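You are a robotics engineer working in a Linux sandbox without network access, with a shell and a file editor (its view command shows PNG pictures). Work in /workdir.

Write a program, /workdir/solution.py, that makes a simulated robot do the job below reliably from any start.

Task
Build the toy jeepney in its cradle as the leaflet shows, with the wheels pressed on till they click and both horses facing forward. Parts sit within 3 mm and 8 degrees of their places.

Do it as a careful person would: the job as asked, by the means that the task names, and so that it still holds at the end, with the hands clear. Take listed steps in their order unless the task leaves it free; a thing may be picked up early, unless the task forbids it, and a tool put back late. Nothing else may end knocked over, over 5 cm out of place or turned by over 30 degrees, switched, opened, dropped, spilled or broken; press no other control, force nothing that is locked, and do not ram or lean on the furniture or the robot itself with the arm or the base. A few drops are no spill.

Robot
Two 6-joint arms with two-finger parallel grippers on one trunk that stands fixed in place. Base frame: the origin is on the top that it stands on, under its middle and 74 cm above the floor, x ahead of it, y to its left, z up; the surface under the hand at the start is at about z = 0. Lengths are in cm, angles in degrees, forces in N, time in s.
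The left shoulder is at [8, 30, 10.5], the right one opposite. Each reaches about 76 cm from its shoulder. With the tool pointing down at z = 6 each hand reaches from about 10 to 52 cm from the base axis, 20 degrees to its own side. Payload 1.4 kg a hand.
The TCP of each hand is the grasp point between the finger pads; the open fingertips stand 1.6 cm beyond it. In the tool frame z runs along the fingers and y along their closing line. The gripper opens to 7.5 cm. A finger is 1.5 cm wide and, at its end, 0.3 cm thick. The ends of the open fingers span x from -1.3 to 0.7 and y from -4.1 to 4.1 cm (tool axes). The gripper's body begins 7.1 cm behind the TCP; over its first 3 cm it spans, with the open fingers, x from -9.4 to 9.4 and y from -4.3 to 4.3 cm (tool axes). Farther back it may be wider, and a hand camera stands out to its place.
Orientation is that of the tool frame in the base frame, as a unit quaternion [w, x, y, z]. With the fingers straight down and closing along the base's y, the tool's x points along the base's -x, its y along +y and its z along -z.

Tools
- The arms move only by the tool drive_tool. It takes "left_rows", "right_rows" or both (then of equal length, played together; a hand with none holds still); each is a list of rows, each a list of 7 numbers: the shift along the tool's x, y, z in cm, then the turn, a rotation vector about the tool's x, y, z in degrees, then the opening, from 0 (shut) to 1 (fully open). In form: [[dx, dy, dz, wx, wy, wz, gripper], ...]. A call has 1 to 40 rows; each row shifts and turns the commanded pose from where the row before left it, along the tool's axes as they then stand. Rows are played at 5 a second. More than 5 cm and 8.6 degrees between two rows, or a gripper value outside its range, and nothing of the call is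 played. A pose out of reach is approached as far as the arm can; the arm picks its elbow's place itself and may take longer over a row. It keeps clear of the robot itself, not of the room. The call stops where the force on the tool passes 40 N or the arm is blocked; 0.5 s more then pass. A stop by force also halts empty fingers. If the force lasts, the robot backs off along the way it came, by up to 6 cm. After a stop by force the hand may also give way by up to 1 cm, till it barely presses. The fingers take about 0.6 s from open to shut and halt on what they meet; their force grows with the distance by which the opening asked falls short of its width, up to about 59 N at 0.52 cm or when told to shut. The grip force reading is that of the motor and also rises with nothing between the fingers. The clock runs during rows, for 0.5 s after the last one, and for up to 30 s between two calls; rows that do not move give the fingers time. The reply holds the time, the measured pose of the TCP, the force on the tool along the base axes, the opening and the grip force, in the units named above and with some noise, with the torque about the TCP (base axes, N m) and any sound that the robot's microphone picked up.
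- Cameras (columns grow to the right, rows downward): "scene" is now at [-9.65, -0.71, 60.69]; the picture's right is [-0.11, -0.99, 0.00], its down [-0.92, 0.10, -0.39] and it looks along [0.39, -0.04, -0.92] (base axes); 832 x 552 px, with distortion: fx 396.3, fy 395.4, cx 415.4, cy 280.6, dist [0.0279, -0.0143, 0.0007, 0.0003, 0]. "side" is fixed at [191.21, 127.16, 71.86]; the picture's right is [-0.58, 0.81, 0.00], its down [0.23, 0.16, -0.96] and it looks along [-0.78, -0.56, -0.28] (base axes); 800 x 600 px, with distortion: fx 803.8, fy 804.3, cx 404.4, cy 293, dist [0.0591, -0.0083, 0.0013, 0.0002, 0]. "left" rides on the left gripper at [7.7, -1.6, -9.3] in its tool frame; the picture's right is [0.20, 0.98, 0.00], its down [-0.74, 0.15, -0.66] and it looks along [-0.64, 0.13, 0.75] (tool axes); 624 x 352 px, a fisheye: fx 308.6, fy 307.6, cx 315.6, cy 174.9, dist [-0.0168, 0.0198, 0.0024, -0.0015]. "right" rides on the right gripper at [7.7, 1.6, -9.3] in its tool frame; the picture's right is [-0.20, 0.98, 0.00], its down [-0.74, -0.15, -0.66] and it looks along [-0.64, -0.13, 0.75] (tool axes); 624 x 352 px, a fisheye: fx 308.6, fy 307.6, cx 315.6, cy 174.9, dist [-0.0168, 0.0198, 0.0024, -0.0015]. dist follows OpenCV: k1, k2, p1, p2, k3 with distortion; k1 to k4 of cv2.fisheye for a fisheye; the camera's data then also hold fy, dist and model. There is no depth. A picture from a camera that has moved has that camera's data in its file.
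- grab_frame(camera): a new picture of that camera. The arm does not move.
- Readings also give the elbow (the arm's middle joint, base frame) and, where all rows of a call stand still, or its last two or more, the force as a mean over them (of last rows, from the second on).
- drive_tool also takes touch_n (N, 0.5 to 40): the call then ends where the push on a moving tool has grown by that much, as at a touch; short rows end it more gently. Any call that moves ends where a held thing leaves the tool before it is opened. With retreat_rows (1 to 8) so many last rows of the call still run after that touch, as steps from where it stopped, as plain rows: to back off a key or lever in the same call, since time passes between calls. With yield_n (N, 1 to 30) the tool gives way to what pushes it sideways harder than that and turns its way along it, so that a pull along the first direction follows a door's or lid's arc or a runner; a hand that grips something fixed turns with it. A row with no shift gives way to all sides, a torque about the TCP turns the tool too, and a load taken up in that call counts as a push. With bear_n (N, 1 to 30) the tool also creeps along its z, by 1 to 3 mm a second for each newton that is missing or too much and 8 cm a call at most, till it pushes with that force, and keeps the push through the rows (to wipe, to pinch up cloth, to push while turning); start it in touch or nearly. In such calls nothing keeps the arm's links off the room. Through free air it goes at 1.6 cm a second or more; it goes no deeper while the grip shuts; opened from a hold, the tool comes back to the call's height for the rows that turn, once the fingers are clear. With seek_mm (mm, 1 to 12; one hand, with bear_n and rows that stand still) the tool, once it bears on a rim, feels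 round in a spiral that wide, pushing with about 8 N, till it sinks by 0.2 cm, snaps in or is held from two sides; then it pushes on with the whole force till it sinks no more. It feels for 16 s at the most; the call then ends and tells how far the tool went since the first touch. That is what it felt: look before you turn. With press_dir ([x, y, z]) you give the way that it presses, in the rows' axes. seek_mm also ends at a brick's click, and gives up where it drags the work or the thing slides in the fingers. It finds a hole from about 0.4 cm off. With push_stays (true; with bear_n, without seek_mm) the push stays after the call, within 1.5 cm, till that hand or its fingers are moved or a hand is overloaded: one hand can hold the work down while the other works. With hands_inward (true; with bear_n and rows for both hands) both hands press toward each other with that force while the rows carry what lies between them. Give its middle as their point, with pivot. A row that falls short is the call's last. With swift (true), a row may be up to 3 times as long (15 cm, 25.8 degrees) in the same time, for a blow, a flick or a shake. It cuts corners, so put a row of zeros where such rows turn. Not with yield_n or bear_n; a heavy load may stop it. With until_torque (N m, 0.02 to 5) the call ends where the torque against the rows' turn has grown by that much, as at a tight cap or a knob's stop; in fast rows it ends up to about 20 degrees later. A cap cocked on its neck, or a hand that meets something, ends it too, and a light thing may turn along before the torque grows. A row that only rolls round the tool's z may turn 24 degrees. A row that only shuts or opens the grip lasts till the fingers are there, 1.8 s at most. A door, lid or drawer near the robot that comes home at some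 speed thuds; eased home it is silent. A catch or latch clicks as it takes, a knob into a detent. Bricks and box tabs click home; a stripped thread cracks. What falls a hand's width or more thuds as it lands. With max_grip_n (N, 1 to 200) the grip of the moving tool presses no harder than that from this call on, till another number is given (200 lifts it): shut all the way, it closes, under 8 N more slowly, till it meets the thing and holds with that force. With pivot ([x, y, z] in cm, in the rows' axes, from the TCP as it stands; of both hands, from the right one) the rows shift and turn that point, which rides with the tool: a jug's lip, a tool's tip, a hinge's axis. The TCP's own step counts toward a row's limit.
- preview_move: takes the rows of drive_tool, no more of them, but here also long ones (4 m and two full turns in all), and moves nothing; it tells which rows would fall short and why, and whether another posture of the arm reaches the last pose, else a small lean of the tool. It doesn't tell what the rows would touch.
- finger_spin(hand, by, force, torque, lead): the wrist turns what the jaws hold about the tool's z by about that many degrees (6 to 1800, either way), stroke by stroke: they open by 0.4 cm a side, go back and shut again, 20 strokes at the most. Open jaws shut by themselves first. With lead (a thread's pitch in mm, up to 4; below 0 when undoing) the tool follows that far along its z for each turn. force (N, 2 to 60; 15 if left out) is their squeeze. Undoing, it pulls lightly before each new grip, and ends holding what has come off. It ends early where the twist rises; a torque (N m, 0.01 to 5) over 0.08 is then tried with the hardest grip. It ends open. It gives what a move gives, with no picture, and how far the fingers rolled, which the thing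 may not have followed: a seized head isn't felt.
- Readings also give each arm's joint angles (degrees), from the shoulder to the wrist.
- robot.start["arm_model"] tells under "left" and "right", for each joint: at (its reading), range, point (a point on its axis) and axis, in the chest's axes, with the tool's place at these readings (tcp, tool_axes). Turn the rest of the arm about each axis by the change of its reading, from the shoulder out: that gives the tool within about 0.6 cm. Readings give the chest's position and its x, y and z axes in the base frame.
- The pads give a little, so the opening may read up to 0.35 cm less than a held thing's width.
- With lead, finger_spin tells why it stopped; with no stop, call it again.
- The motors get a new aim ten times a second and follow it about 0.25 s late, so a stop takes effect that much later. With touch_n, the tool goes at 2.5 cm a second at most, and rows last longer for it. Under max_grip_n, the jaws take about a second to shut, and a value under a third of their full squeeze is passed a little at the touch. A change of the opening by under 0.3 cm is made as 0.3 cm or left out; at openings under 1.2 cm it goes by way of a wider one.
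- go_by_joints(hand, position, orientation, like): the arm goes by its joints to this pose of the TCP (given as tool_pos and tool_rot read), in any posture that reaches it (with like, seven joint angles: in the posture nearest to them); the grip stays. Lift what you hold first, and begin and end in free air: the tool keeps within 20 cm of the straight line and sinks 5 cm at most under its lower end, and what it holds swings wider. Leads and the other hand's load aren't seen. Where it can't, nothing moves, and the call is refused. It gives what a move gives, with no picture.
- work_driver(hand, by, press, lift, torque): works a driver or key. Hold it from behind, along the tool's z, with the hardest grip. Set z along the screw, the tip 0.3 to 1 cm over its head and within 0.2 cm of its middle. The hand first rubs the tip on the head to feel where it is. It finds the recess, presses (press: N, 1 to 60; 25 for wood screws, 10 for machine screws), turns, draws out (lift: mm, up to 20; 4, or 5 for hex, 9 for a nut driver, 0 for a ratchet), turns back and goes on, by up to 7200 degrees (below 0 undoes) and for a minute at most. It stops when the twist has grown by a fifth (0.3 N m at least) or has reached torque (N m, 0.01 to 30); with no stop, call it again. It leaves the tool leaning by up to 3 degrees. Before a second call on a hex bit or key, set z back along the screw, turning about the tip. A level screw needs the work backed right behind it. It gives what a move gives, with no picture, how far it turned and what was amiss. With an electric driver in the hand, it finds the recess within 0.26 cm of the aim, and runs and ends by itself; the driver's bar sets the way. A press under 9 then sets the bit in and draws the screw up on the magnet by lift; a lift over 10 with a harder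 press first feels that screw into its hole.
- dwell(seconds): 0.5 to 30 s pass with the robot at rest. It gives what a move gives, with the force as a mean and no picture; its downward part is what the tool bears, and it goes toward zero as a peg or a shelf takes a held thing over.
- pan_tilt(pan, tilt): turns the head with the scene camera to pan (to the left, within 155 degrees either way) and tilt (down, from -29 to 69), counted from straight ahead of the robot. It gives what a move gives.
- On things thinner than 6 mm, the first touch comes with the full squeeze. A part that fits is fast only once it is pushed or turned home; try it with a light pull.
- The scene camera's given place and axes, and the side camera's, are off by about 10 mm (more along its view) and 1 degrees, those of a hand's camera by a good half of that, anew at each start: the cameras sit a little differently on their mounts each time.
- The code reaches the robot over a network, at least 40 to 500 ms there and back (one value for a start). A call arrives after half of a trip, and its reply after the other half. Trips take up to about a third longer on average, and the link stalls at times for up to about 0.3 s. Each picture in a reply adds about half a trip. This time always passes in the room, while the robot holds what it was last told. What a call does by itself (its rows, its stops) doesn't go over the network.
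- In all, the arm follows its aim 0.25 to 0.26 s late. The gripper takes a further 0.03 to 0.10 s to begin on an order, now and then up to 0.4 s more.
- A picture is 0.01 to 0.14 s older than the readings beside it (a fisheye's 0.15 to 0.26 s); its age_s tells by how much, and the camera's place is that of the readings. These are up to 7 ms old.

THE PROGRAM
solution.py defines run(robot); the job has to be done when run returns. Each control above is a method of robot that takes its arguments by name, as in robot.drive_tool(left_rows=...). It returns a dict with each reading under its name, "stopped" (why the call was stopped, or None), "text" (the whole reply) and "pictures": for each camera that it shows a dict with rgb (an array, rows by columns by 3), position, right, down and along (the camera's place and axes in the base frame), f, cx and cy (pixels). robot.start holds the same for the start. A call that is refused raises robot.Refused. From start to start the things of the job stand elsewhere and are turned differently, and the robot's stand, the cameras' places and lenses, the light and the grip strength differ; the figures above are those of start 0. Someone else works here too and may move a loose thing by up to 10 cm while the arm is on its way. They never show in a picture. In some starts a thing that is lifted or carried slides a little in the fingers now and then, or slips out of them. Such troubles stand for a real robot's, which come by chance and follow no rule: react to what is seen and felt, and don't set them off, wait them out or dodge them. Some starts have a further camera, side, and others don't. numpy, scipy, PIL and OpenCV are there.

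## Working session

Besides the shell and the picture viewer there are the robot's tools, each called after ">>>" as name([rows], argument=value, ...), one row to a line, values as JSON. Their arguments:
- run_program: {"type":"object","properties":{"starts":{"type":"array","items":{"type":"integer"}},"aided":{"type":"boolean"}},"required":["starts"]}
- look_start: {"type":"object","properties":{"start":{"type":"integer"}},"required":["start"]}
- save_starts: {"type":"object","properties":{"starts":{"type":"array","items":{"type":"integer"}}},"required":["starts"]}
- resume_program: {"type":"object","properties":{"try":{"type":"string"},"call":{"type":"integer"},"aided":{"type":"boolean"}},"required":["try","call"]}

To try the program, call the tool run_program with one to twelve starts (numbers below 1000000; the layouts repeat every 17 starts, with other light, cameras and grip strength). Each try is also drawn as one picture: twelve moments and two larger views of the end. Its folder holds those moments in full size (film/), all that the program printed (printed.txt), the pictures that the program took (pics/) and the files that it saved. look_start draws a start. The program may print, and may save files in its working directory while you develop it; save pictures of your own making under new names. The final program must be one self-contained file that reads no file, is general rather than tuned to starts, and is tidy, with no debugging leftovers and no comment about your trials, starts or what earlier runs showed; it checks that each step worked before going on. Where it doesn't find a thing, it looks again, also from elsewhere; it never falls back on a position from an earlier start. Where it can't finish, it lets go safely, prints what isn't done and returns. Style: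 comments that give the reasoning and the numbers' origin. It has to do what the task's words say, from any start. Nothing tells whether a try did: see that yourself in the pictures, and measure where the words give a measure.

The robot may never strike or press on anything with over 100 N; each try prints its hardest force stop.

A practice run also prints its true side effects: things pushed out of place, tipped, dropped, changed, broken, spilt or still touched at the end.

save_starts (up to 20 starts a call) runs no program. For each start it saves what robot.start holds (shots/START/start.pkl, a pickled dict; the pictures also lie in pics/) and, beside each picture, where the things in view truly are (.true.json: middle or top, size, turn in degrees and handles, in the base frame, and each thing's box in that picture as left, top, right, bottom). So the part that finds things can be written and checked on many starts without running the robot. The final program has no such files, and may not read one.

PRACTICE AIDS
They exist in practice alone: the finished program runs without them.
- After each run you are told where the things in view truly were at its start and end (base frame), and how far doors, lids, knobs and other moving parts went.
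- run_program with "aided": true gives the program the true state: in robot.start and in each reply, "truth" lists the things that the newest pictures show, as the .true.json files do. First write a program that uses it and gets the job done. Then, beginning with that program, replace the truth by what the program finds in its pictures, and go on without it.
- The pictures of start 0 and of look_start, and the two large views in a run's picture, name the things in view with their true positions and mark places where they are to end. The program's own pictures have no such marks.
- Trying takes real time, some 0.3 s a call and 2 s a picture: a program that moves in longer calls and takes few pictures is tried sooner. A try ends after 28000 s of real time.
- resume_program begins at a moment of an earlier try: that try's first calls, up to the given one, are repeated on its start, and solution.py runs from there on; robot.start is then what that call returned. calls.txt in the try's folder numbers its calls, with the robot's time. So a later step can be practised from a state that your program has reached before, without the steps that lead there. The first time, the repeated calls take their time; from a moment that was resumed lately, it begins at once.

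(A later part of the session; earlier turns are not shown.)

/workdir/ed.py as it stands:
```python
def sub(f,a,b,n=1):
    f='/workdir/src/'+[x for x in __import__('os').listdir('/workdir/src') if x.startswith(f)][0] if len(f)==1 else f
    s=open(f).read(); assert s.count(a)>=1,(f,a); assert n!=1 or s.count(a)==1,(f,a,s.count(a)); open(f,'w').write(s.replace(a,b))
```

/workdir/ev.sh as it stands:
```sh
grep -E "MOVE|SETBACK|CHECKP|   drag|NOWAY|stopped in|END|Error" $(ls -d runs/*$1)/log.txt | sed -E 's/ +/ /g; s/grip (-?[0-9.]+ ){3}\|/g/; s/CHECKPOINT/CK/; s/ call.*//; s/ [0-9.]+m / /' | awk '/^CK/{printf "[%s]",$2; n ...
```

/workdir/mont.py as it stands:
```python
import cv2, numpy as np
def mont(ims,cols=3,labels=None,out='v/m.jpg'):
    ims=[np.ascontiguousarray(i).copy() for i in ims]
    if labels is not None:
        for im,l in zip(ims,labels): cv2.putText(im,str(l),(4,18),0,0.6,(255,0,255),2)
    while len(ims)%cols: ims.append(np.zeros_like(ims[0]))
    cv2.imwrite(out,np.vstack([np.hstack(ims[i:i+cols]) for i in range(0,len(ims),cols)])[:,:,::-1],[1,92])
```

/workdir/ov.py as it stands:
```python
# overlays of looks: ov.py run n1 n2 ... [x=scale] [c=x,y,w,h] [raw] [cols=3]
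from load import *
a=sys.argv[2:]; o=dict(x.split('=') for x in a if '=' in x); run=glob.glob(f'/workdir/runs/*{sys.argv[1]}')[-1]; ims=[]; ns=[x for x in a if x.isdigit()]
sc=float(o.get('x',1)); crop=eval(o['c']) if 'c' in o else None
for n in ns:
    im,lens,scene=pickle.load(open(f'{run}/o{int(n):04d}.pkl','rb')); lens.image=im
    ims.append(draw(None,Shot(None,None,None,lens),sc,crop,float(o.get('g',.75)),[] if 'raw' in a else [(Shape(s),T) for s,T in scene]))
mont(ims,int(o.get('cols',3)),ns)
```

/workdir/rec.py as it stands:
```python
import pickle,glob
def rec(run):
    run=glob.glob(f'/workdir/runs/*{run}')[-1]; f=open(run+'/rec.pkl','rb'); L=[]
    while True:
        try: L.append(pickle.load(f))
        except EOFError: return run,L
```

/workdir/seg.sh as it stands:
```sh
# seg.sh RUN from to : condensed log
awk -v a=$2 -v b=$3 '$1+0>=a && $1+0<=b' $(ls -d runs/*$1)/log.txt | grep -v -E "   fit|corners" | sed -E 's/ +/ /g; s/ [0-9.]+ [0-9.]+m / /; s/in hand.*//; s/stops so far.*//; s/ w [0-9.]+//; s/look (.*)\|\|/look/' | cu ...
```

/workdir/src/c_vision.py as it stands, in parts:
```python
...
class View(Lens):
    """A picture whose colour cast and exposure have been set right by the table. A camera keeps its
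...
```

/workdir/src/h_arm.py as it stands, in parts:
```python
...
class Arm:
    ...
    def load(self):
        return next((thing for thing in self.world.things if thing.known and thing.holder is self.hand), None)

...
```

```bash
cd /workdir; export OMP_NUM_THREADS=1 OPENBLAS_NUM_THREADS=1; bash ev.sh 013_start42 | tail -19 | grep SETB;  bash seg.sh 013_start42 476 496 | cut -c1-110; cat t41.py | cut -c1-220
```

```text
 478 970.6 SETBACK the left board is not where it was
 488 999.8 SETBACK out of reach
 491 1016.1 SETBACK the left board is not where it was
 498 1042.2 SETBACK the left board is not where it was
 505 1066.4 SETBACK the left board is not where it was
 512 1091.2 SETBACK the left board is not where it was
 519 1116.2 SETBACK the left board is not where it was
 526 1142.6 SETBACK the left board is not where it was
 476 look true -10.7 -1.6 10.0 yaw -1 err 0.00 -0.02 -0.05
 476 LEFT horse 0.05 0.01 0.13 | -0.2 -0.4 0.0
 476 MOVE horse left cost 13.9 grip -0.80 0.00 2.45 | 0.0 130.0 0.0 skew 10 0 -12 to bonnet
 477 l rows 24 lag 0.31 0.20 0.01 | 0.3 0.4 -0.1 F -9 4 -1 
 478 look true 15.4 22.5 2.6 yaw 92 err -0.28 0.05 -0.09
 478 SETBACK the left board is not where it was
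 479 l rows 3 lag 0.17 0.29 0.14 | -0.6 0.1 0.4 F -2 2 0 
 480 l rows 13 lag 0.10 0.26 -0.01 | -0.3 0.3 -0.6 F 6 -1 2 
 481 look hand 0.81/0.3/915, chassis 0.41/1.2/155, roof 0.50/1.9/1209, sign 0.76/0.4/49, wheel 0.49/1.3/102, p
 482 l rows 17 lag 0.12 -0.15 0.04 | -0.1 -0.2 -0.1 F -4 0 -2 
 483 look left board 0.65/0.1/612, hand 0.81/0.4/918, left board 0.71/1.5/810, chassis! 0.10/0.6/97, roof 0.49
 483 MOVE horse left cost 17.0 grip -0.55 0.00 2.70 | 169.1 0.0 61.6 skew -12 0 -10 to table
 484 l rows 25 lag -0.25 -0.13 0.20 | 0.4 0.4 0.4 F -7 3 -1 
 485 look true 15.4 22.5 2.6 yaw 92 err -0.05 0.09 -0.06
 486 l rows 2 lag -0.22 -0.33 0.22 | 0.6 0.3 0.1 F -9 4 -1 
 487 l rows 4 lag -0.31 -0.29 0.29 | 0.4 -0.2 0.2 F -7 3 2 
 488 look true 15.4 22.5 2.6 yaw 92 err -0.10 0.32 -0.07
 488 SETBACK out of reach
 488 MOVE horse left cost 18.7 grip -1.73 0.00 2.96 | 0.0 120.0 0.0 skew 8 0 -14 to bonnet
 489 l rows 40 lag 0.38 0.15 0.13 | -0.2 0.3 0.2 F -1 -1 2 
 490 l rows 1 lag 0.38 0.13 0.13 | -0.3 0.1 0.0 F 0 0 1 
 491 look true 15.4 22.5 2.6 yaw 92 err -0.10 0.32 -0.07
 491 SETBACK the left board is not where it was
 492 l rows 3 lag 0.23 0.15 0.01 | -0.4 0.2 0.3 F -2 1 2 
 493 l rows 13 lag 0.13 0.07 0.10 | -0.2 0.4 -0.6 F 9 -1 3 
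 494 look hand 0.81/0.4/915, chassis 0.38/1.8/157, roof 0.52/1.6/1194, sign 0.81/0.2/51, wheel 0.50/0.9/94, pa
 495 l rows 17 lag 0.10 -0.10 0.10 | 0.0 -0.1 0.1 F 4 1 1 
 496 look left board 0.62/0.7/629, hand 0.81/0.4/921, left board 0.69/1.3/811, chassis! 0.10/0.8/89, roof 0.48
 496 MOVE horse left cost 22.7 grip -1.73 0.00 2.96 | 0.0 120.0 0.0 skew 8 0 -14 to bonnet
from load import *
def f(v,n=1): return ' '.join(f'{x:.{n}f}' for x in np.ravel(v))
for s in map(int,sys.argv[1:]):
    W=true_world(s)
    for H in W.hands.values(): H.parking=np.r_[(-1 if H.name=='right' else 1)*1.8,FOLDED,0]
    H=W.hands['left']; horse=[t for t in W.things if t.kind=='horse' and t.holder.kind=='left board'][0]; b=horse.holder; T0=b.local
    W.things=[t for t in W.things if t is horse or t.kind not in FACES]
    u=unit((H.links.foot-horse.pose[:3,3])*(1,1,0)); print(s,'r',np.linalg.norm((H.links.foot-horse.pose[:3,3])[:2]).round(1),'to arm in board frame',u@T0[:3,:3])
    for yaw in(0,-10,10):
        out=[]
        for d in(-1.5,0,1.5,3,4.5):
            b.local=shift(d*u)@T0@flat(0,0,yaw*DEG); P=Planner(W,horse); k=P.take[0].argmin(); X=horse.pose@P.grips.pose[k]
            out.append(f'{d}: {P.take[0,k]:.1f} t{np.degrees(np.arccos(-X[2,2])):.0f} sk{np.linalg.norm(rotvec(P.skew[0,k][:3,:3]))/DEG:.0f}')
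        print('  yaw',yaw,' | '.join(out),flush=True)
```

```bash
cd /workdir; export OMP_NUM_THREADS=1 OPENBLAS_NUM_THREADS=1; grep -E "^ (478|491|485) .*look" runs/013_start42/log.txt | cut -c1-230; grep -B1 -h "board is not where" runs/013*/log.txt | grep look | grep -o "left board! [0-9./]*" | tr '\n' ' '; python ov.py 013_start42 478 491 cols=2 raw && echo ok; python t41.py 3 8 11 4
```

```text
 478  970.6  69.7m   look hand 0.48/0.2/664, left board! 0.29/1.5/778, horse! 0.08/0.9/57 || true 15.4 22.5 2.6 yaw 92 err -0.28 0.05 -0.09
 485  995.3  71.0m   look hand 0.72/0.5/653, left board 0.52/1.7/987, horse 0.46/3.7/89 || true 15.4 22.5 2.6 yaw 92 err -0.05 0.09 -0.06
 491 1016.1  72.0m   look hand 0.57/0.5/657, left board! 0.25/1.6/871, horse! 0.12/0.6/51 || true 15.4 22.5 2.6 yaw 92 err -0.10 0.32 -0.07
left board! 0.29/1.5/778 left board! 0.25/1.6/871 left board! 0.25/2.5/907 left board! 0.25/2.4/862 left board! 0.25/2.6/911 left board! 0.31/1.6/879 left board! 0.23/2.1/841 ok
3 r 61.0 to arm in board frame [-0.67 -0.75  0.  ]
  yaw 0 -1.5: 9.5 t40 sk13 | 0: 5.2 t30 sk16 | 1.5: 4.7 t30 sk8 | 3: 2.9 t30 sk8 | 4.5: 1.5 t30 sk0
  yaw -10 -1.5: 6.1 t30 sk16 | 0: 4.9 t30 sk16 | 1.5: 2.9 t30 sk8 | 3: 1.3 t30 sk0 | 4.5: 0.7 t30 sk0
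  yaw 10 -1.5: 5.4 t40 sk16 | 0: 5.2 t40 sk16 | 1.5: 4.9 t30 sk16 | 3: 3.9 t30 sk8 | 4.5: 2.8 t30 sk8
8 r 63.1 to arm in board frame [-0.82 -0.57  0.  ]
  yaw 0 -1.5: 6.0 t50 sk16 | 0: 5.6 t40 sk8 | 1.5: 5.0 t30 sk8 | 3: 3.5 t40 sk0 | 4.5: 2.3 t30 sk0
  yaw -10 -1.5: 5.3 t50 sk8 | 0: 5.2 t40 sk16 | 1.5: 4.7 t40 sk8 | 3: 4.8 t30 sk16 | 4.5: 3.1 t30 sk8
  yaw 10 -1.5: 9.0 t40 sk17 | 0: 6.5 t50 sk16 | 1.5: 5.0 t30 sk16 | 3: 4.1 t40 sk8 | 4.5: 2.9 t30 sk8
11 r 57.1 to arm in board frame [-0.75 -0.66  0.  ]
  yaw 0 -1.5: 1.6 t50 sk0 | 0: 1.1 t40 sk0 | 1.5: 1.1 t40 sk0 | 3: 0.7 t30 sk0 | 4.5: 0.7 t30 sk0
  yaw -10 -1.5: 1.1 t40 sk0 | 0: 1.1 t40 sk0 | 1.5: 0.7 t30 sk0 | 3: 0.7 t30 sk0 | 4.5: 0.5 t20 sk0
  yaw 10 -1.5: 2.0 t50 sk0 | 0: 1.6 t50 sk0 | 1.5: 1.3 t40 sk0 | 3: 1.1 t40 sk0 | 4.5: 0.7 t30 sk0
4 r 59.5 to arm in board frame [-0.63 -0.78  0.  ]
  yaw 0 -1.5: 1.6 t50 sk0 | 0: 1.3 t40 sk0 | 1.5: 1.1 t40 sk0 | 3: 1.1 t40 sk0 | 4.5: 0.7 t30 sk0
  yaw -10 -1.5: 1.1 t40 sk0 | 0: 1.1 t40 sk0 | 1.5: 1.0 t30 sk0 | 3: 0.7 t30 sk0 | 4.5: 0.7 t30 sk0
  yaw 10 -1.5: 2.1 t50 sk0 | 0: 1.6 t50 sk0 | 1.5: 1.6 t40 sk0 | 3: 1.1 t40 sk0 | 4.5: 1.1 t40 sk0
```

View /workdir/v/m.jpg

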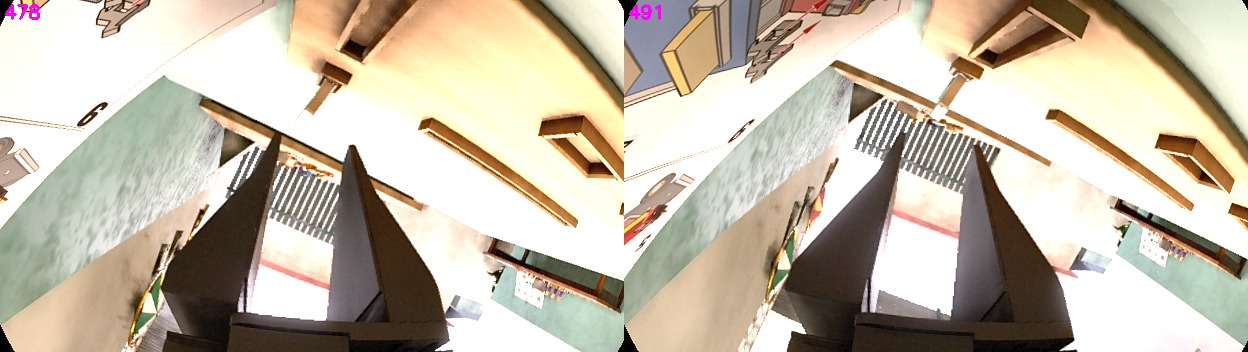

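```bash
cd /workdir; export OMP_NUM_THREADS=1 OPENBLAS_NUM_THREADS=1; cat > t61.py <<'E'
from load import *
for run in ('013_start42','013_start38','013_start48','013_start35'):
    f=open(f'runs/{run}/rec.pkl','rb'); pickle.load(f); T=[]; G=[]; Z=[]; M=[]
    try:
        while True:
            k,a,r=pickle.load(f)
            if k=='grab_frame' and a['camera']=='left':
                p=r['pictures']['left']; v=View(p,T); G.append(v.image[...,1].sum()/p['rgb'][...,1].sum()); Z.append(p['position'][2]); M.append(p['rgb'].mean())
    except EOFError: pass
    G=np.array(G); Z=np.array(Z); M=np.array(M)
    print(run,len(G),'gain pct',np.percentile(G,[0,5,25,50,75,95,100]),'high',np.percentile(G[Z>22],[0,25,50,75,100]),'mean px',np.percentile(M,[0,25,50,75,100]).round(),'corr',np.corrcoef(G,M)[0,1].round(2))
E
python t61.py; tail -3 o1.txt | cut -c1-400
```

```text
013_start42 154 gain pct [0.81 0.85 0.89 0.94 0.99 1.06 1.17] high [0.83 0.87 0.9  0.95 1.03] mean px [ 90. 111. 125. 133. 151.] corr -0.55
013_start38 148 gain pct [0.93 0.96 1.   1.04 1.11 1.19 1.23] high [0.93 0.99 1.02 1.06 1.11] mean px [ 83. 113. 121. 129. 170.] corr -0.49
013_start48 114 gain pct [0.92 0.97 1.03 1.05 1.11 1.16 1.2 ] high [0.96 0.99 1.03 1.06 1.18] mean px [ 88. 105. 114. 121. 143.] corr -0.57
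013_start35 136 gain pct [0.92 0.96 1.01 1.05 1.11 1.19 1.22] high [0.96 1.03 1.06 1.1  1.2 ] mean px [ 88. 110. 117. 125. 144.] corr -0.34
```

```bash
cd /workdir; export OMP_NUM_THREADS=1 OPENBLAS_NUM_THREADS=1; python - <<'E'
from ed import sub
sub('c','gain = 200 / np.percentile(table, 80) if len(table) > 100 else 1','gain = np.clip(200 / np.percentile(table, 80), 0.75, 1.35) if len(table) > 100 else 1')
E
cat tr.py | cut -c1-200; for s in 42 38 43 35 54; do echo == $s; python tr.py 013_start$s 0.45 board 2>&1 | cut -c1-130 | head -12; done; bash ev.sh 013_start42 | grep -E "windscreen|panel"
```

```text
# truth changes over a run: tr.py RUN [min move]
import sys,numpy as np
from rec import rec
run,L=rec(sys.argv[1]); th=float(sys.argv[2]) if len(sys.argv)>2 else .5; flt=sys.argv[3:]
last={}
for n,(k,a,r) in enumerate(L):
    for t in r.get('truth',[]):
        if flt and not any(x in t['name'] for x in flt): continue
        c=np.array(t['centre']); key=t['name']; P=last.setdefault(key,[])
        d=[np.linalg.norm(c-p[0])+abs((t['yaw']-p[1]+180)%360-180)/15 for p in P]
        if not d or min(d)>th: P.append((c,t['yaw'])); print(n,key,c,t['yaw'],t['size'],t['foot_top_z'])
== 42
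0 parts board [58.1 23.1  0.8] -134.0 [13.0, 25.0, 1.5] [0.0, 1.5]
2 parts board [29.   1.5  0.8] -146.0 [13.0, 25.0, 1.5] [0.0, 1.5]
51 parts board [58.4 22.8  0.8] -133.0 [13.0, 25.0, 1.5] [0.0, 1.5]
311 parts board [59.5 21.9  0.8] -132.0 [13.0, 25.0, 1.5] [0.0, 1.5]
538 parts board [60.7 23.1  0.8] -142.0 [13.0, 25.0, 1.5] [0.0, 1.5]
== 38
0 parts board [31.3  5.8  0.8] -117.0 [13.0, 25.0, 1.5] [0.0, 1.5]
1 parts board [55.  39.5  0.8] -135.0 [13.0, 25.0, 1.5] [0.0, 1.5]
50 parts board [55.4 39.2  0.8] -135.0 [13.0, 25.0, 1.5] [0.0, 1.5]
315 parts board [56.  39.9  0.8] -134.0 [13.0, 25.0, 1.5] [0.0, 1.5]
464 parts board [56.4 39.4  0.8] -134.0 [13.0, 25.0, 1.5] [0.0, 1.5]
== 43
0 parts board [30.8  9.2  0.8] -116.0 [13.0, 25.0, 1.5] [0.0, 1.5]
1 parts board [53.4 37.5  0.8] -135.0 [13.0, 25.0, 1.5] [0.0, 1.5]
== 35
2 parts board [28.2 14.8  0.8] -93.0 [13.0, 25.0, 1.5] [0.0, 1.5]
3 parts board [23.1 48.9  0.8] -85.0 [13.0, 25.0, 1.5] [0.0, 1.5]
66 parts board [23.7 49.   0.8] -84.0 [13.0, 25.0, 1.5] [0.0, 1.5]
== 54
0 parts board [57.3 27.9  0.8] -145.0 [13.0, 25.0, 1.5] [0.0, 1.5]
2 parts board [29.8  1.7  0.8] -135.0 [13.0, 25.0, 1.5] [0.0, 1.5]
235 parts board [30.1  1.3  0.8] -135.0 [13.0, 25.0, 1.5] [0.0, 1.5]
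407 parts board [30.3  0.9  0.8] -136.0 [13.0, 25.0, 1.5] [0.0, 1.5]
523 parts board [30.6  0.5  0.8] -136.0 [13.0, 25.0, 1.5] [0.0, 1.5]
[6] 304 640.1 MOVE windscreen left cost 5.0 g -116.4 -116.4 -20.5 skew -15 0 -5 to chassis
[8] 352 732.8 MOVE panel left cost 0.5 g 0.0 160.0 0.0 skew 0 0 0 to chassis
[9] 373 772.1 MOVE panel left cost 1.4 g 0.0 160.0 0.0 skew 0 0 0 to chassis
```

```bash
cd /workdir; ls; wc -l src/*.py; cat o1.txt; tail -20 /tmp/fk/0/log.txt; cat solution.py
```

```text
__pycache__
build.py
cal1.pkl
cal1.py
cal2.py
cal3.pkl
cal3.py
crop.py
dev.py
devrun.py
ds.py
ds011.pkl
ds012.pkl
e1.py
e2.py
ed.py
ev.sh
fake.py
far.py
fr.pkl
fr2.pkl
gen1.py
gen2.py
hops.py
ins.py
kerr.py
kin.py
lay.py
leaf.py
load.py
mj.py
mkds.py
mksv.py
mont.py
o1.txt
o2.txt
ov.py
par.pkl
path1.pkl
path2.pkl
pics
plot.py
pm.py
rec.py
rect.py
runs
seg.sh
shots
sol_main.py
solution.py
src
src_011
src_012
src_013
start0
sv
t1.py
t10.py
t11.py
t12.py
t13.py
t14.py
t15.py
t16.py
t2.py
t20.py
t21.py
t22.py
t23.py
t24.py
t25.py
t26.py
t27.py
t3.py
t30.py
t31.py
t32.py
t33.py
t34.py
t35.py
t36.py
t37.py
t38.py
t39.py
t4.py
t40.py
t41.py
t42.py
t43.py
t44.py
t45.py
t46.py
t47.py
t48.py
t49.py
t5.py
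t50.py
t51.py
t52.py
t53.py
t54.py
t55.py
t56.py
t57.py
t58.py
t59.py
t6.py
t60.py
t61.py
t7.py
t8.py
t9.py
tr.py
v
vis0.py
wb.pkl
wheels.pkl
   178 src/a_geom.py
   139 src/b_kit.py
   275 src/c_vision.py
    75 src/d_arm.py
   184 src/e_belief.py
   201 src/f_world.py
   142 src/g_plan.py
   164 src/h_arm.py
   115 src/i_grips.py
   247 src/j_planner.py
   236 src/k_scout.py
   118 src/m_seat.py
   303 src/n_builder.py
  2377 total
 468  749.8   6.2m l rows 8  lag -0.02 -0.00 -0.06 | -0.1 0.2 -0.1 F 0 0 0 w 4.34  
 468  749.8   6.2m   peck 0.09 0.59 -0.07 | 0.0 -0.1 -0.2 aim 0.09 0.00 -0.02 in hand 0.00 0.00 0.93 | -101.2 94.1 31.5
 469  751.3   6.2m l rows 4  lag 1.47 0.28 -0.08 | -0.5 3.5 0.1 F 4 4 0 w 4.34  
 469  751.3   6.2m    press 10 0.25 0.36 0.17 -0.27 -0.39 1.89 0.03
 470  752.8   6.2m l rows 4  lag 3.25 0.64 -0.11 | -1.1 6.7 0.1 F 9 9 0 w 4.34  
 470  752.8   6.2m    press 16 0.25 0.36 0.17 -0.27 -0.39 1.89 0.03
 471  754.3   6.2m l rows 4  lag 0.01 0.01 -0.00 | -0.0 0.0 -0.0 F 0 0 0 w 4.34  
 472  756.6   6.2m l rows 8  lag 0.38 0.00 0.09 | -0.0 0.0 -0.1 F 1 1 0 w 4.34  
 472  756.6   6.2m   peck 0.04 1.00 0.35 | -0.2 -0.0 0.0 aim -0.02 -0.00 0.31 in hand 0.00 0.00 0.93 | -101.2 94.1 31.5
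 473  758.1   6.2m l rows 4  lag 1.93 0.42 -0.18 | -0.8 4.4 0.0 F 5 5 0 w 4.34  
 473  758.1   6.2m    press 10 1.00 0.00 0.00 0.00 0.00 0.00 0.00
 474  759.4   6.2m l rows 3  lag 0.05 -0.05 -0.03 | -0.1 -0.1 0.1 F 0 0 0 w 4.34  
 475  761.7   6.2m l rows 8  lag 0.38 0.01 0.08 | 0.0 0.0 0.0 F 1 1 0 w 4.34  
 475  761.7   6.2m   peck 0.14 1.00 -0.37 | -0.0 0.0 0.1 aim 0.11 0.00 -0.37 in hand 0.00 0.00 0.93 | -101.2 94.1 31.5
 476  763.2   6.2m l rows 4  lag 1.96 0.43 -0.19 | -0.8 4.4 0.2 F 6 6 0 w 4.34  
 476  763.2   6.2m    press 10 1.00 0.00 0.00 0.00 0.00 0.00 0.00
 477  764.5   6.2m l rows 3  lag 0.04 0.03 -0.03 | -0.1 0.0 -0.1 F 0 0 0 w 4.34  
 478  765.8   6.2m l rows 3  lag -0.04 -0.03 -0.05 | -0.1 -0.1 0.0 F 0 0 0 w 4.34  
 479  765.8   6.2m   look hand 0.99/0.1/630, chassis 0.89/0.1/782, wheel 0.86/0.1/437, left board 1.00/0.1/446, sign 1.05/0.1/251 || true -8.8 6.5 3.2 yaw 0 err -0.01 0.00 0.01
 479  765.8   6.2m    SETBACK the wheel does not go into its place
import sys,os; sys.path.insert(0,'/workdir')
os.environ['OMP_NUM_THREADS']=os.environ['OPENBLAS_NUM_THREADS']='1'
import devrun,load
from devrun import *
cv2.setNumThreads(1)
def leaflet(B):
    import leaf
    L=flat(64.1,23,0); B.leaflet.put(None,L,spread(.3,.3)); arm=B.use(B.left.hand)
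    for q in leaf.closeups(B.world,arm.hand,L,3):
        try: arm.travel(q,OPEN); devrun.log('LEAF',devrun.R.n); arm.shoot()
        except Setback: pass
def run(robot):
    k=int(os.getcwd().split('start')[-1].split('_')[0])
    if k==41: devrun.AT[0]=leaflet
    main(robot,None,80)
```

```bash
cd /workdir; grep -n "SETBACK\|STEP\|step" /tmp/fk/0/log.txt | cut -c1-160 | head -40; cat src/m_seat.py
```

```text
154:  96  151.1   0.8m    SETBACK the wheel does not go into its place
247: 156  240.9   1.0m    SETBACK the wheel does not go into its place
379: 239  380.2   2.5m    SETBACK the wheel does not go into its place
500: 318  510.1   3.7m    SETBACK the wheel does not go into its place
628: 400  640.3   4.9m    SETBACK the wheel does not go into its place
752: 479  765.8   6.2m    SETBACK the wheel does not go into its place
882: 562  898.1   7.5m    SETBACK the wheel does not go into its place


# ----------------------------------------------------------------------------------------------
# Bringing a held part into its seat. The play there is 1.5 mm, and friction leaves the arm about
# as far from where it is sent. So the part pecks at the seat, and each miss improves the next aim.
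# ----------------------------------------------------------------------------------------------
def likeliest_hole(misses, sight, across, play):
    """The offset to try next, given those at which the part has met the rim; `across` projects onto
    the ways in which it can miss. Pictures err by 1 mm, and by 1.5 mm more along the line of sight."""
    errors = np.random.default_rng(0).standard_t(4, (250, 4))
    spots = (0.1 * errors[:, :3] + 0.15 * errors[:, 3:] * sight) @ across
    spots = np.vstack([sign * spots[np.linalg.norm(spots, axis=1) < 0.5] for sign in SIDES])
    chance = np.prod(1 - 0.9 * ramp(cdist(spots, misses @ across), 1.3 * play, 0.7 * play), axis=1)
    return spots[(ramp(cdist(spots, spots), 1.6 * play, 0.4 * play) @ chance).argmax()]


class Seating:
    def __init__(self, arm, seat):
        self.arm, self.seat, self.part, self.way = arm, seat, arm.load, unit(way_out_of(seat))
        self.on_axle = abs(self.way @ UP) < 0.5
        self.depth, self.play = (1.05, 0.19) if self.on_axle else (0.8, 0.15)
        self.aside, self.misses, self.lead = np.zeros(3), [], None
        # The camera sees a panel edge-on and can't tell well where its ends are. So it goes in toe
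        # first, slides up to the slot's end and then lowers its heel, as one does by hand.
        on_chassis = seat.holder is not None and seat.holder.kind == "chassis"
        self.toe_first = on_chassis and self.part.kind == "panel"
        self.toe = toe = np.array([7.46 * np.sign(self.part.local[0, 0]) * self.toe_first, 0, 0])
        self.heel_up = shift(toe - 0.5 * unit(toe)) @ pose(rot(3 * DEG * np.cross(UP, unit(toe)))) @ shift(-toe)
        # Such a panel can't miss lengthwise, and nor can the roof.
        lengthwise = seat_pose(seat)[:3, 0] * (on_chassis and self.part.kind in ("panel", "roof"))
        self.across = np.eye(3) - np.outer(self.way, self.way) - np.outer(lengthwise, lengthwise)

    def aim(self, gap, stance=None):
        """The tool's pose with the part `gap` cm short of its seat."""
        stance = self.heel_up if stance is None else stance
        return shift(gap * self.way + self.aside) @ seat_pose(self.seat) @ stance @ inv(self.part.local)

    def offset(self, q):
        """From the seat to the part, with the arm in this posture."""
        return apply(self.arm.hand.pose_at(q) @ self.part.local, self.toe) - apply(seat_pose(self.seat), self.toe)

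    @property
    def short(self):
        return self.offset(self.arm.q) @ self.way

    def lower(self, to, stance=None):
        """Goes down in short steps, so as not to press hard on a rim; False if held up."""
        arm = self.arm
        for _ in range(6):
            before, step = self.short, min(self.short - to, 0.33)
            if step < 0.12 or self.way @ arm.force > 12:
                break
            arm.glide(self.aim(before - step, stance), 0.2)
            trace("seated", self, arm, self.seat)
            if before - self.short < step / 3:
                break
        return self.short < to + 0.27

    def lifted(self):
        """Commands that draw the part straight out and bring it over the present aim."""
        out = shift((self.depth + 0.35 - self.short) * self.way) @ self.arm.hand.pose
        return [self.arm.command_for(T, self.lead) for T in (out, self.aim(self.depth + 0.35))]

    def peck(self):
        """One try; True if the part has gone home. Half of the arm's error at the rim is taken to
        come back the next time: the rest is chance."""
        arm, rise = self.arm, self.lifted() if self.misses else [self.arm.command]
        self.lead = self.lead if self.misses else arm.lead
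        arm.play(rise + between_poses(rise[-1], arm.command_for(self.aim(self.depth - 0.45), self.lead), 0.17, 1))
        trace("peck", self, arm, self.seat)
        met, error, way = arm.q, arm.lead - self.lead, self.way @ arm.reading[:3, :3]
        if self.press() if self.on_axle else self.short < self.depth - 0.1 and self.go_home():
            return True
        self.misses.append(met)
        self.lead += 0.5 * (error - np.r_[way * (error[:3] @ way), 0, 0, 0])
        sight = unit(seat_pose(self.seat)[:3, 3] - arm.hand.camera.pose[:3, 3])
        self.aside = likeliest_hole(np.array([self.offset(q) for q in self.misses]), sight, self.across, self.play)
        return False

    def go_home(self):
        """Lowers the part to the bottom; False if it is held up, or has slid off the rim."""
        arm = self.arm
        if self.toe_first:
            if not self.lower(0.2):
                return False
            slide = arm.line_to(shift(seat_pose(self.seat)[:3, :3] @ unit(self.toe) * 0.8) @ arm.hand.pose, 0.25)
            arm.play(slide + arm.line_to(self.aim(0.25, shift(0.3 * unit(self.toe))), 0.2, slide[-1]))
            trace("seated", self, arm, self.seat)
        if not self.lower(-0.05, np.eye(4)):
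            return False
        astray = self.part.pose[:3, 3] - seat_pose(self.seat)[:3, 3] - self.aside
        if np.linalg.norm(astray @ self.across) > 0.5:
            return False
        if not self.toe_first:
            self.centre(self.aim(self.short + 0.1))
            trace("seated", self, arm, self.seat)
        return True

    def centre(self, T):
        """On its way down, friction leads the arm up to 2 mm aside. That is made up before letting go:
        nothing stops the roof lengthwise, and the play of parts that sit on other parts adds up."""
        middle = apply(self.part.local, self.part.shape.centre)
        for _ in range(5):
            if np.linalg.norm((apply(T, middle) - apply(self.arm.hand.pose, middle))[:2]) > 0.07:
                self.arm.glide(T, 0.2)

    def press(self):
        """Pushes a wheel along its axle, harder and harder, until it is heard to click. Grip and cradle
        give 0.3 mm a newton or more; a wheel that stays shorter than that has missed the axle's tip,
        and a harder push would only tilt the chassis."""
        arm, unloaded, clicks = self.arm, self.arm.reading, self.arm.clicks
        for newtons, within in ((10, 0.25), (16, 0.15), (22, 0), (28, -0.15), (34, 0)):
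            stopped = arm.lean(newtons, -self.way, unloaded)
            trace("press", newtons, self.short, untwist(inv(unloaded) @ arm.reading) / spread(1, 1))
            if stopped or arm.clicks > clicks or not -1.2 < self.short < within:
                break
        arm.relax()
        return arm.clicks > clicks
```

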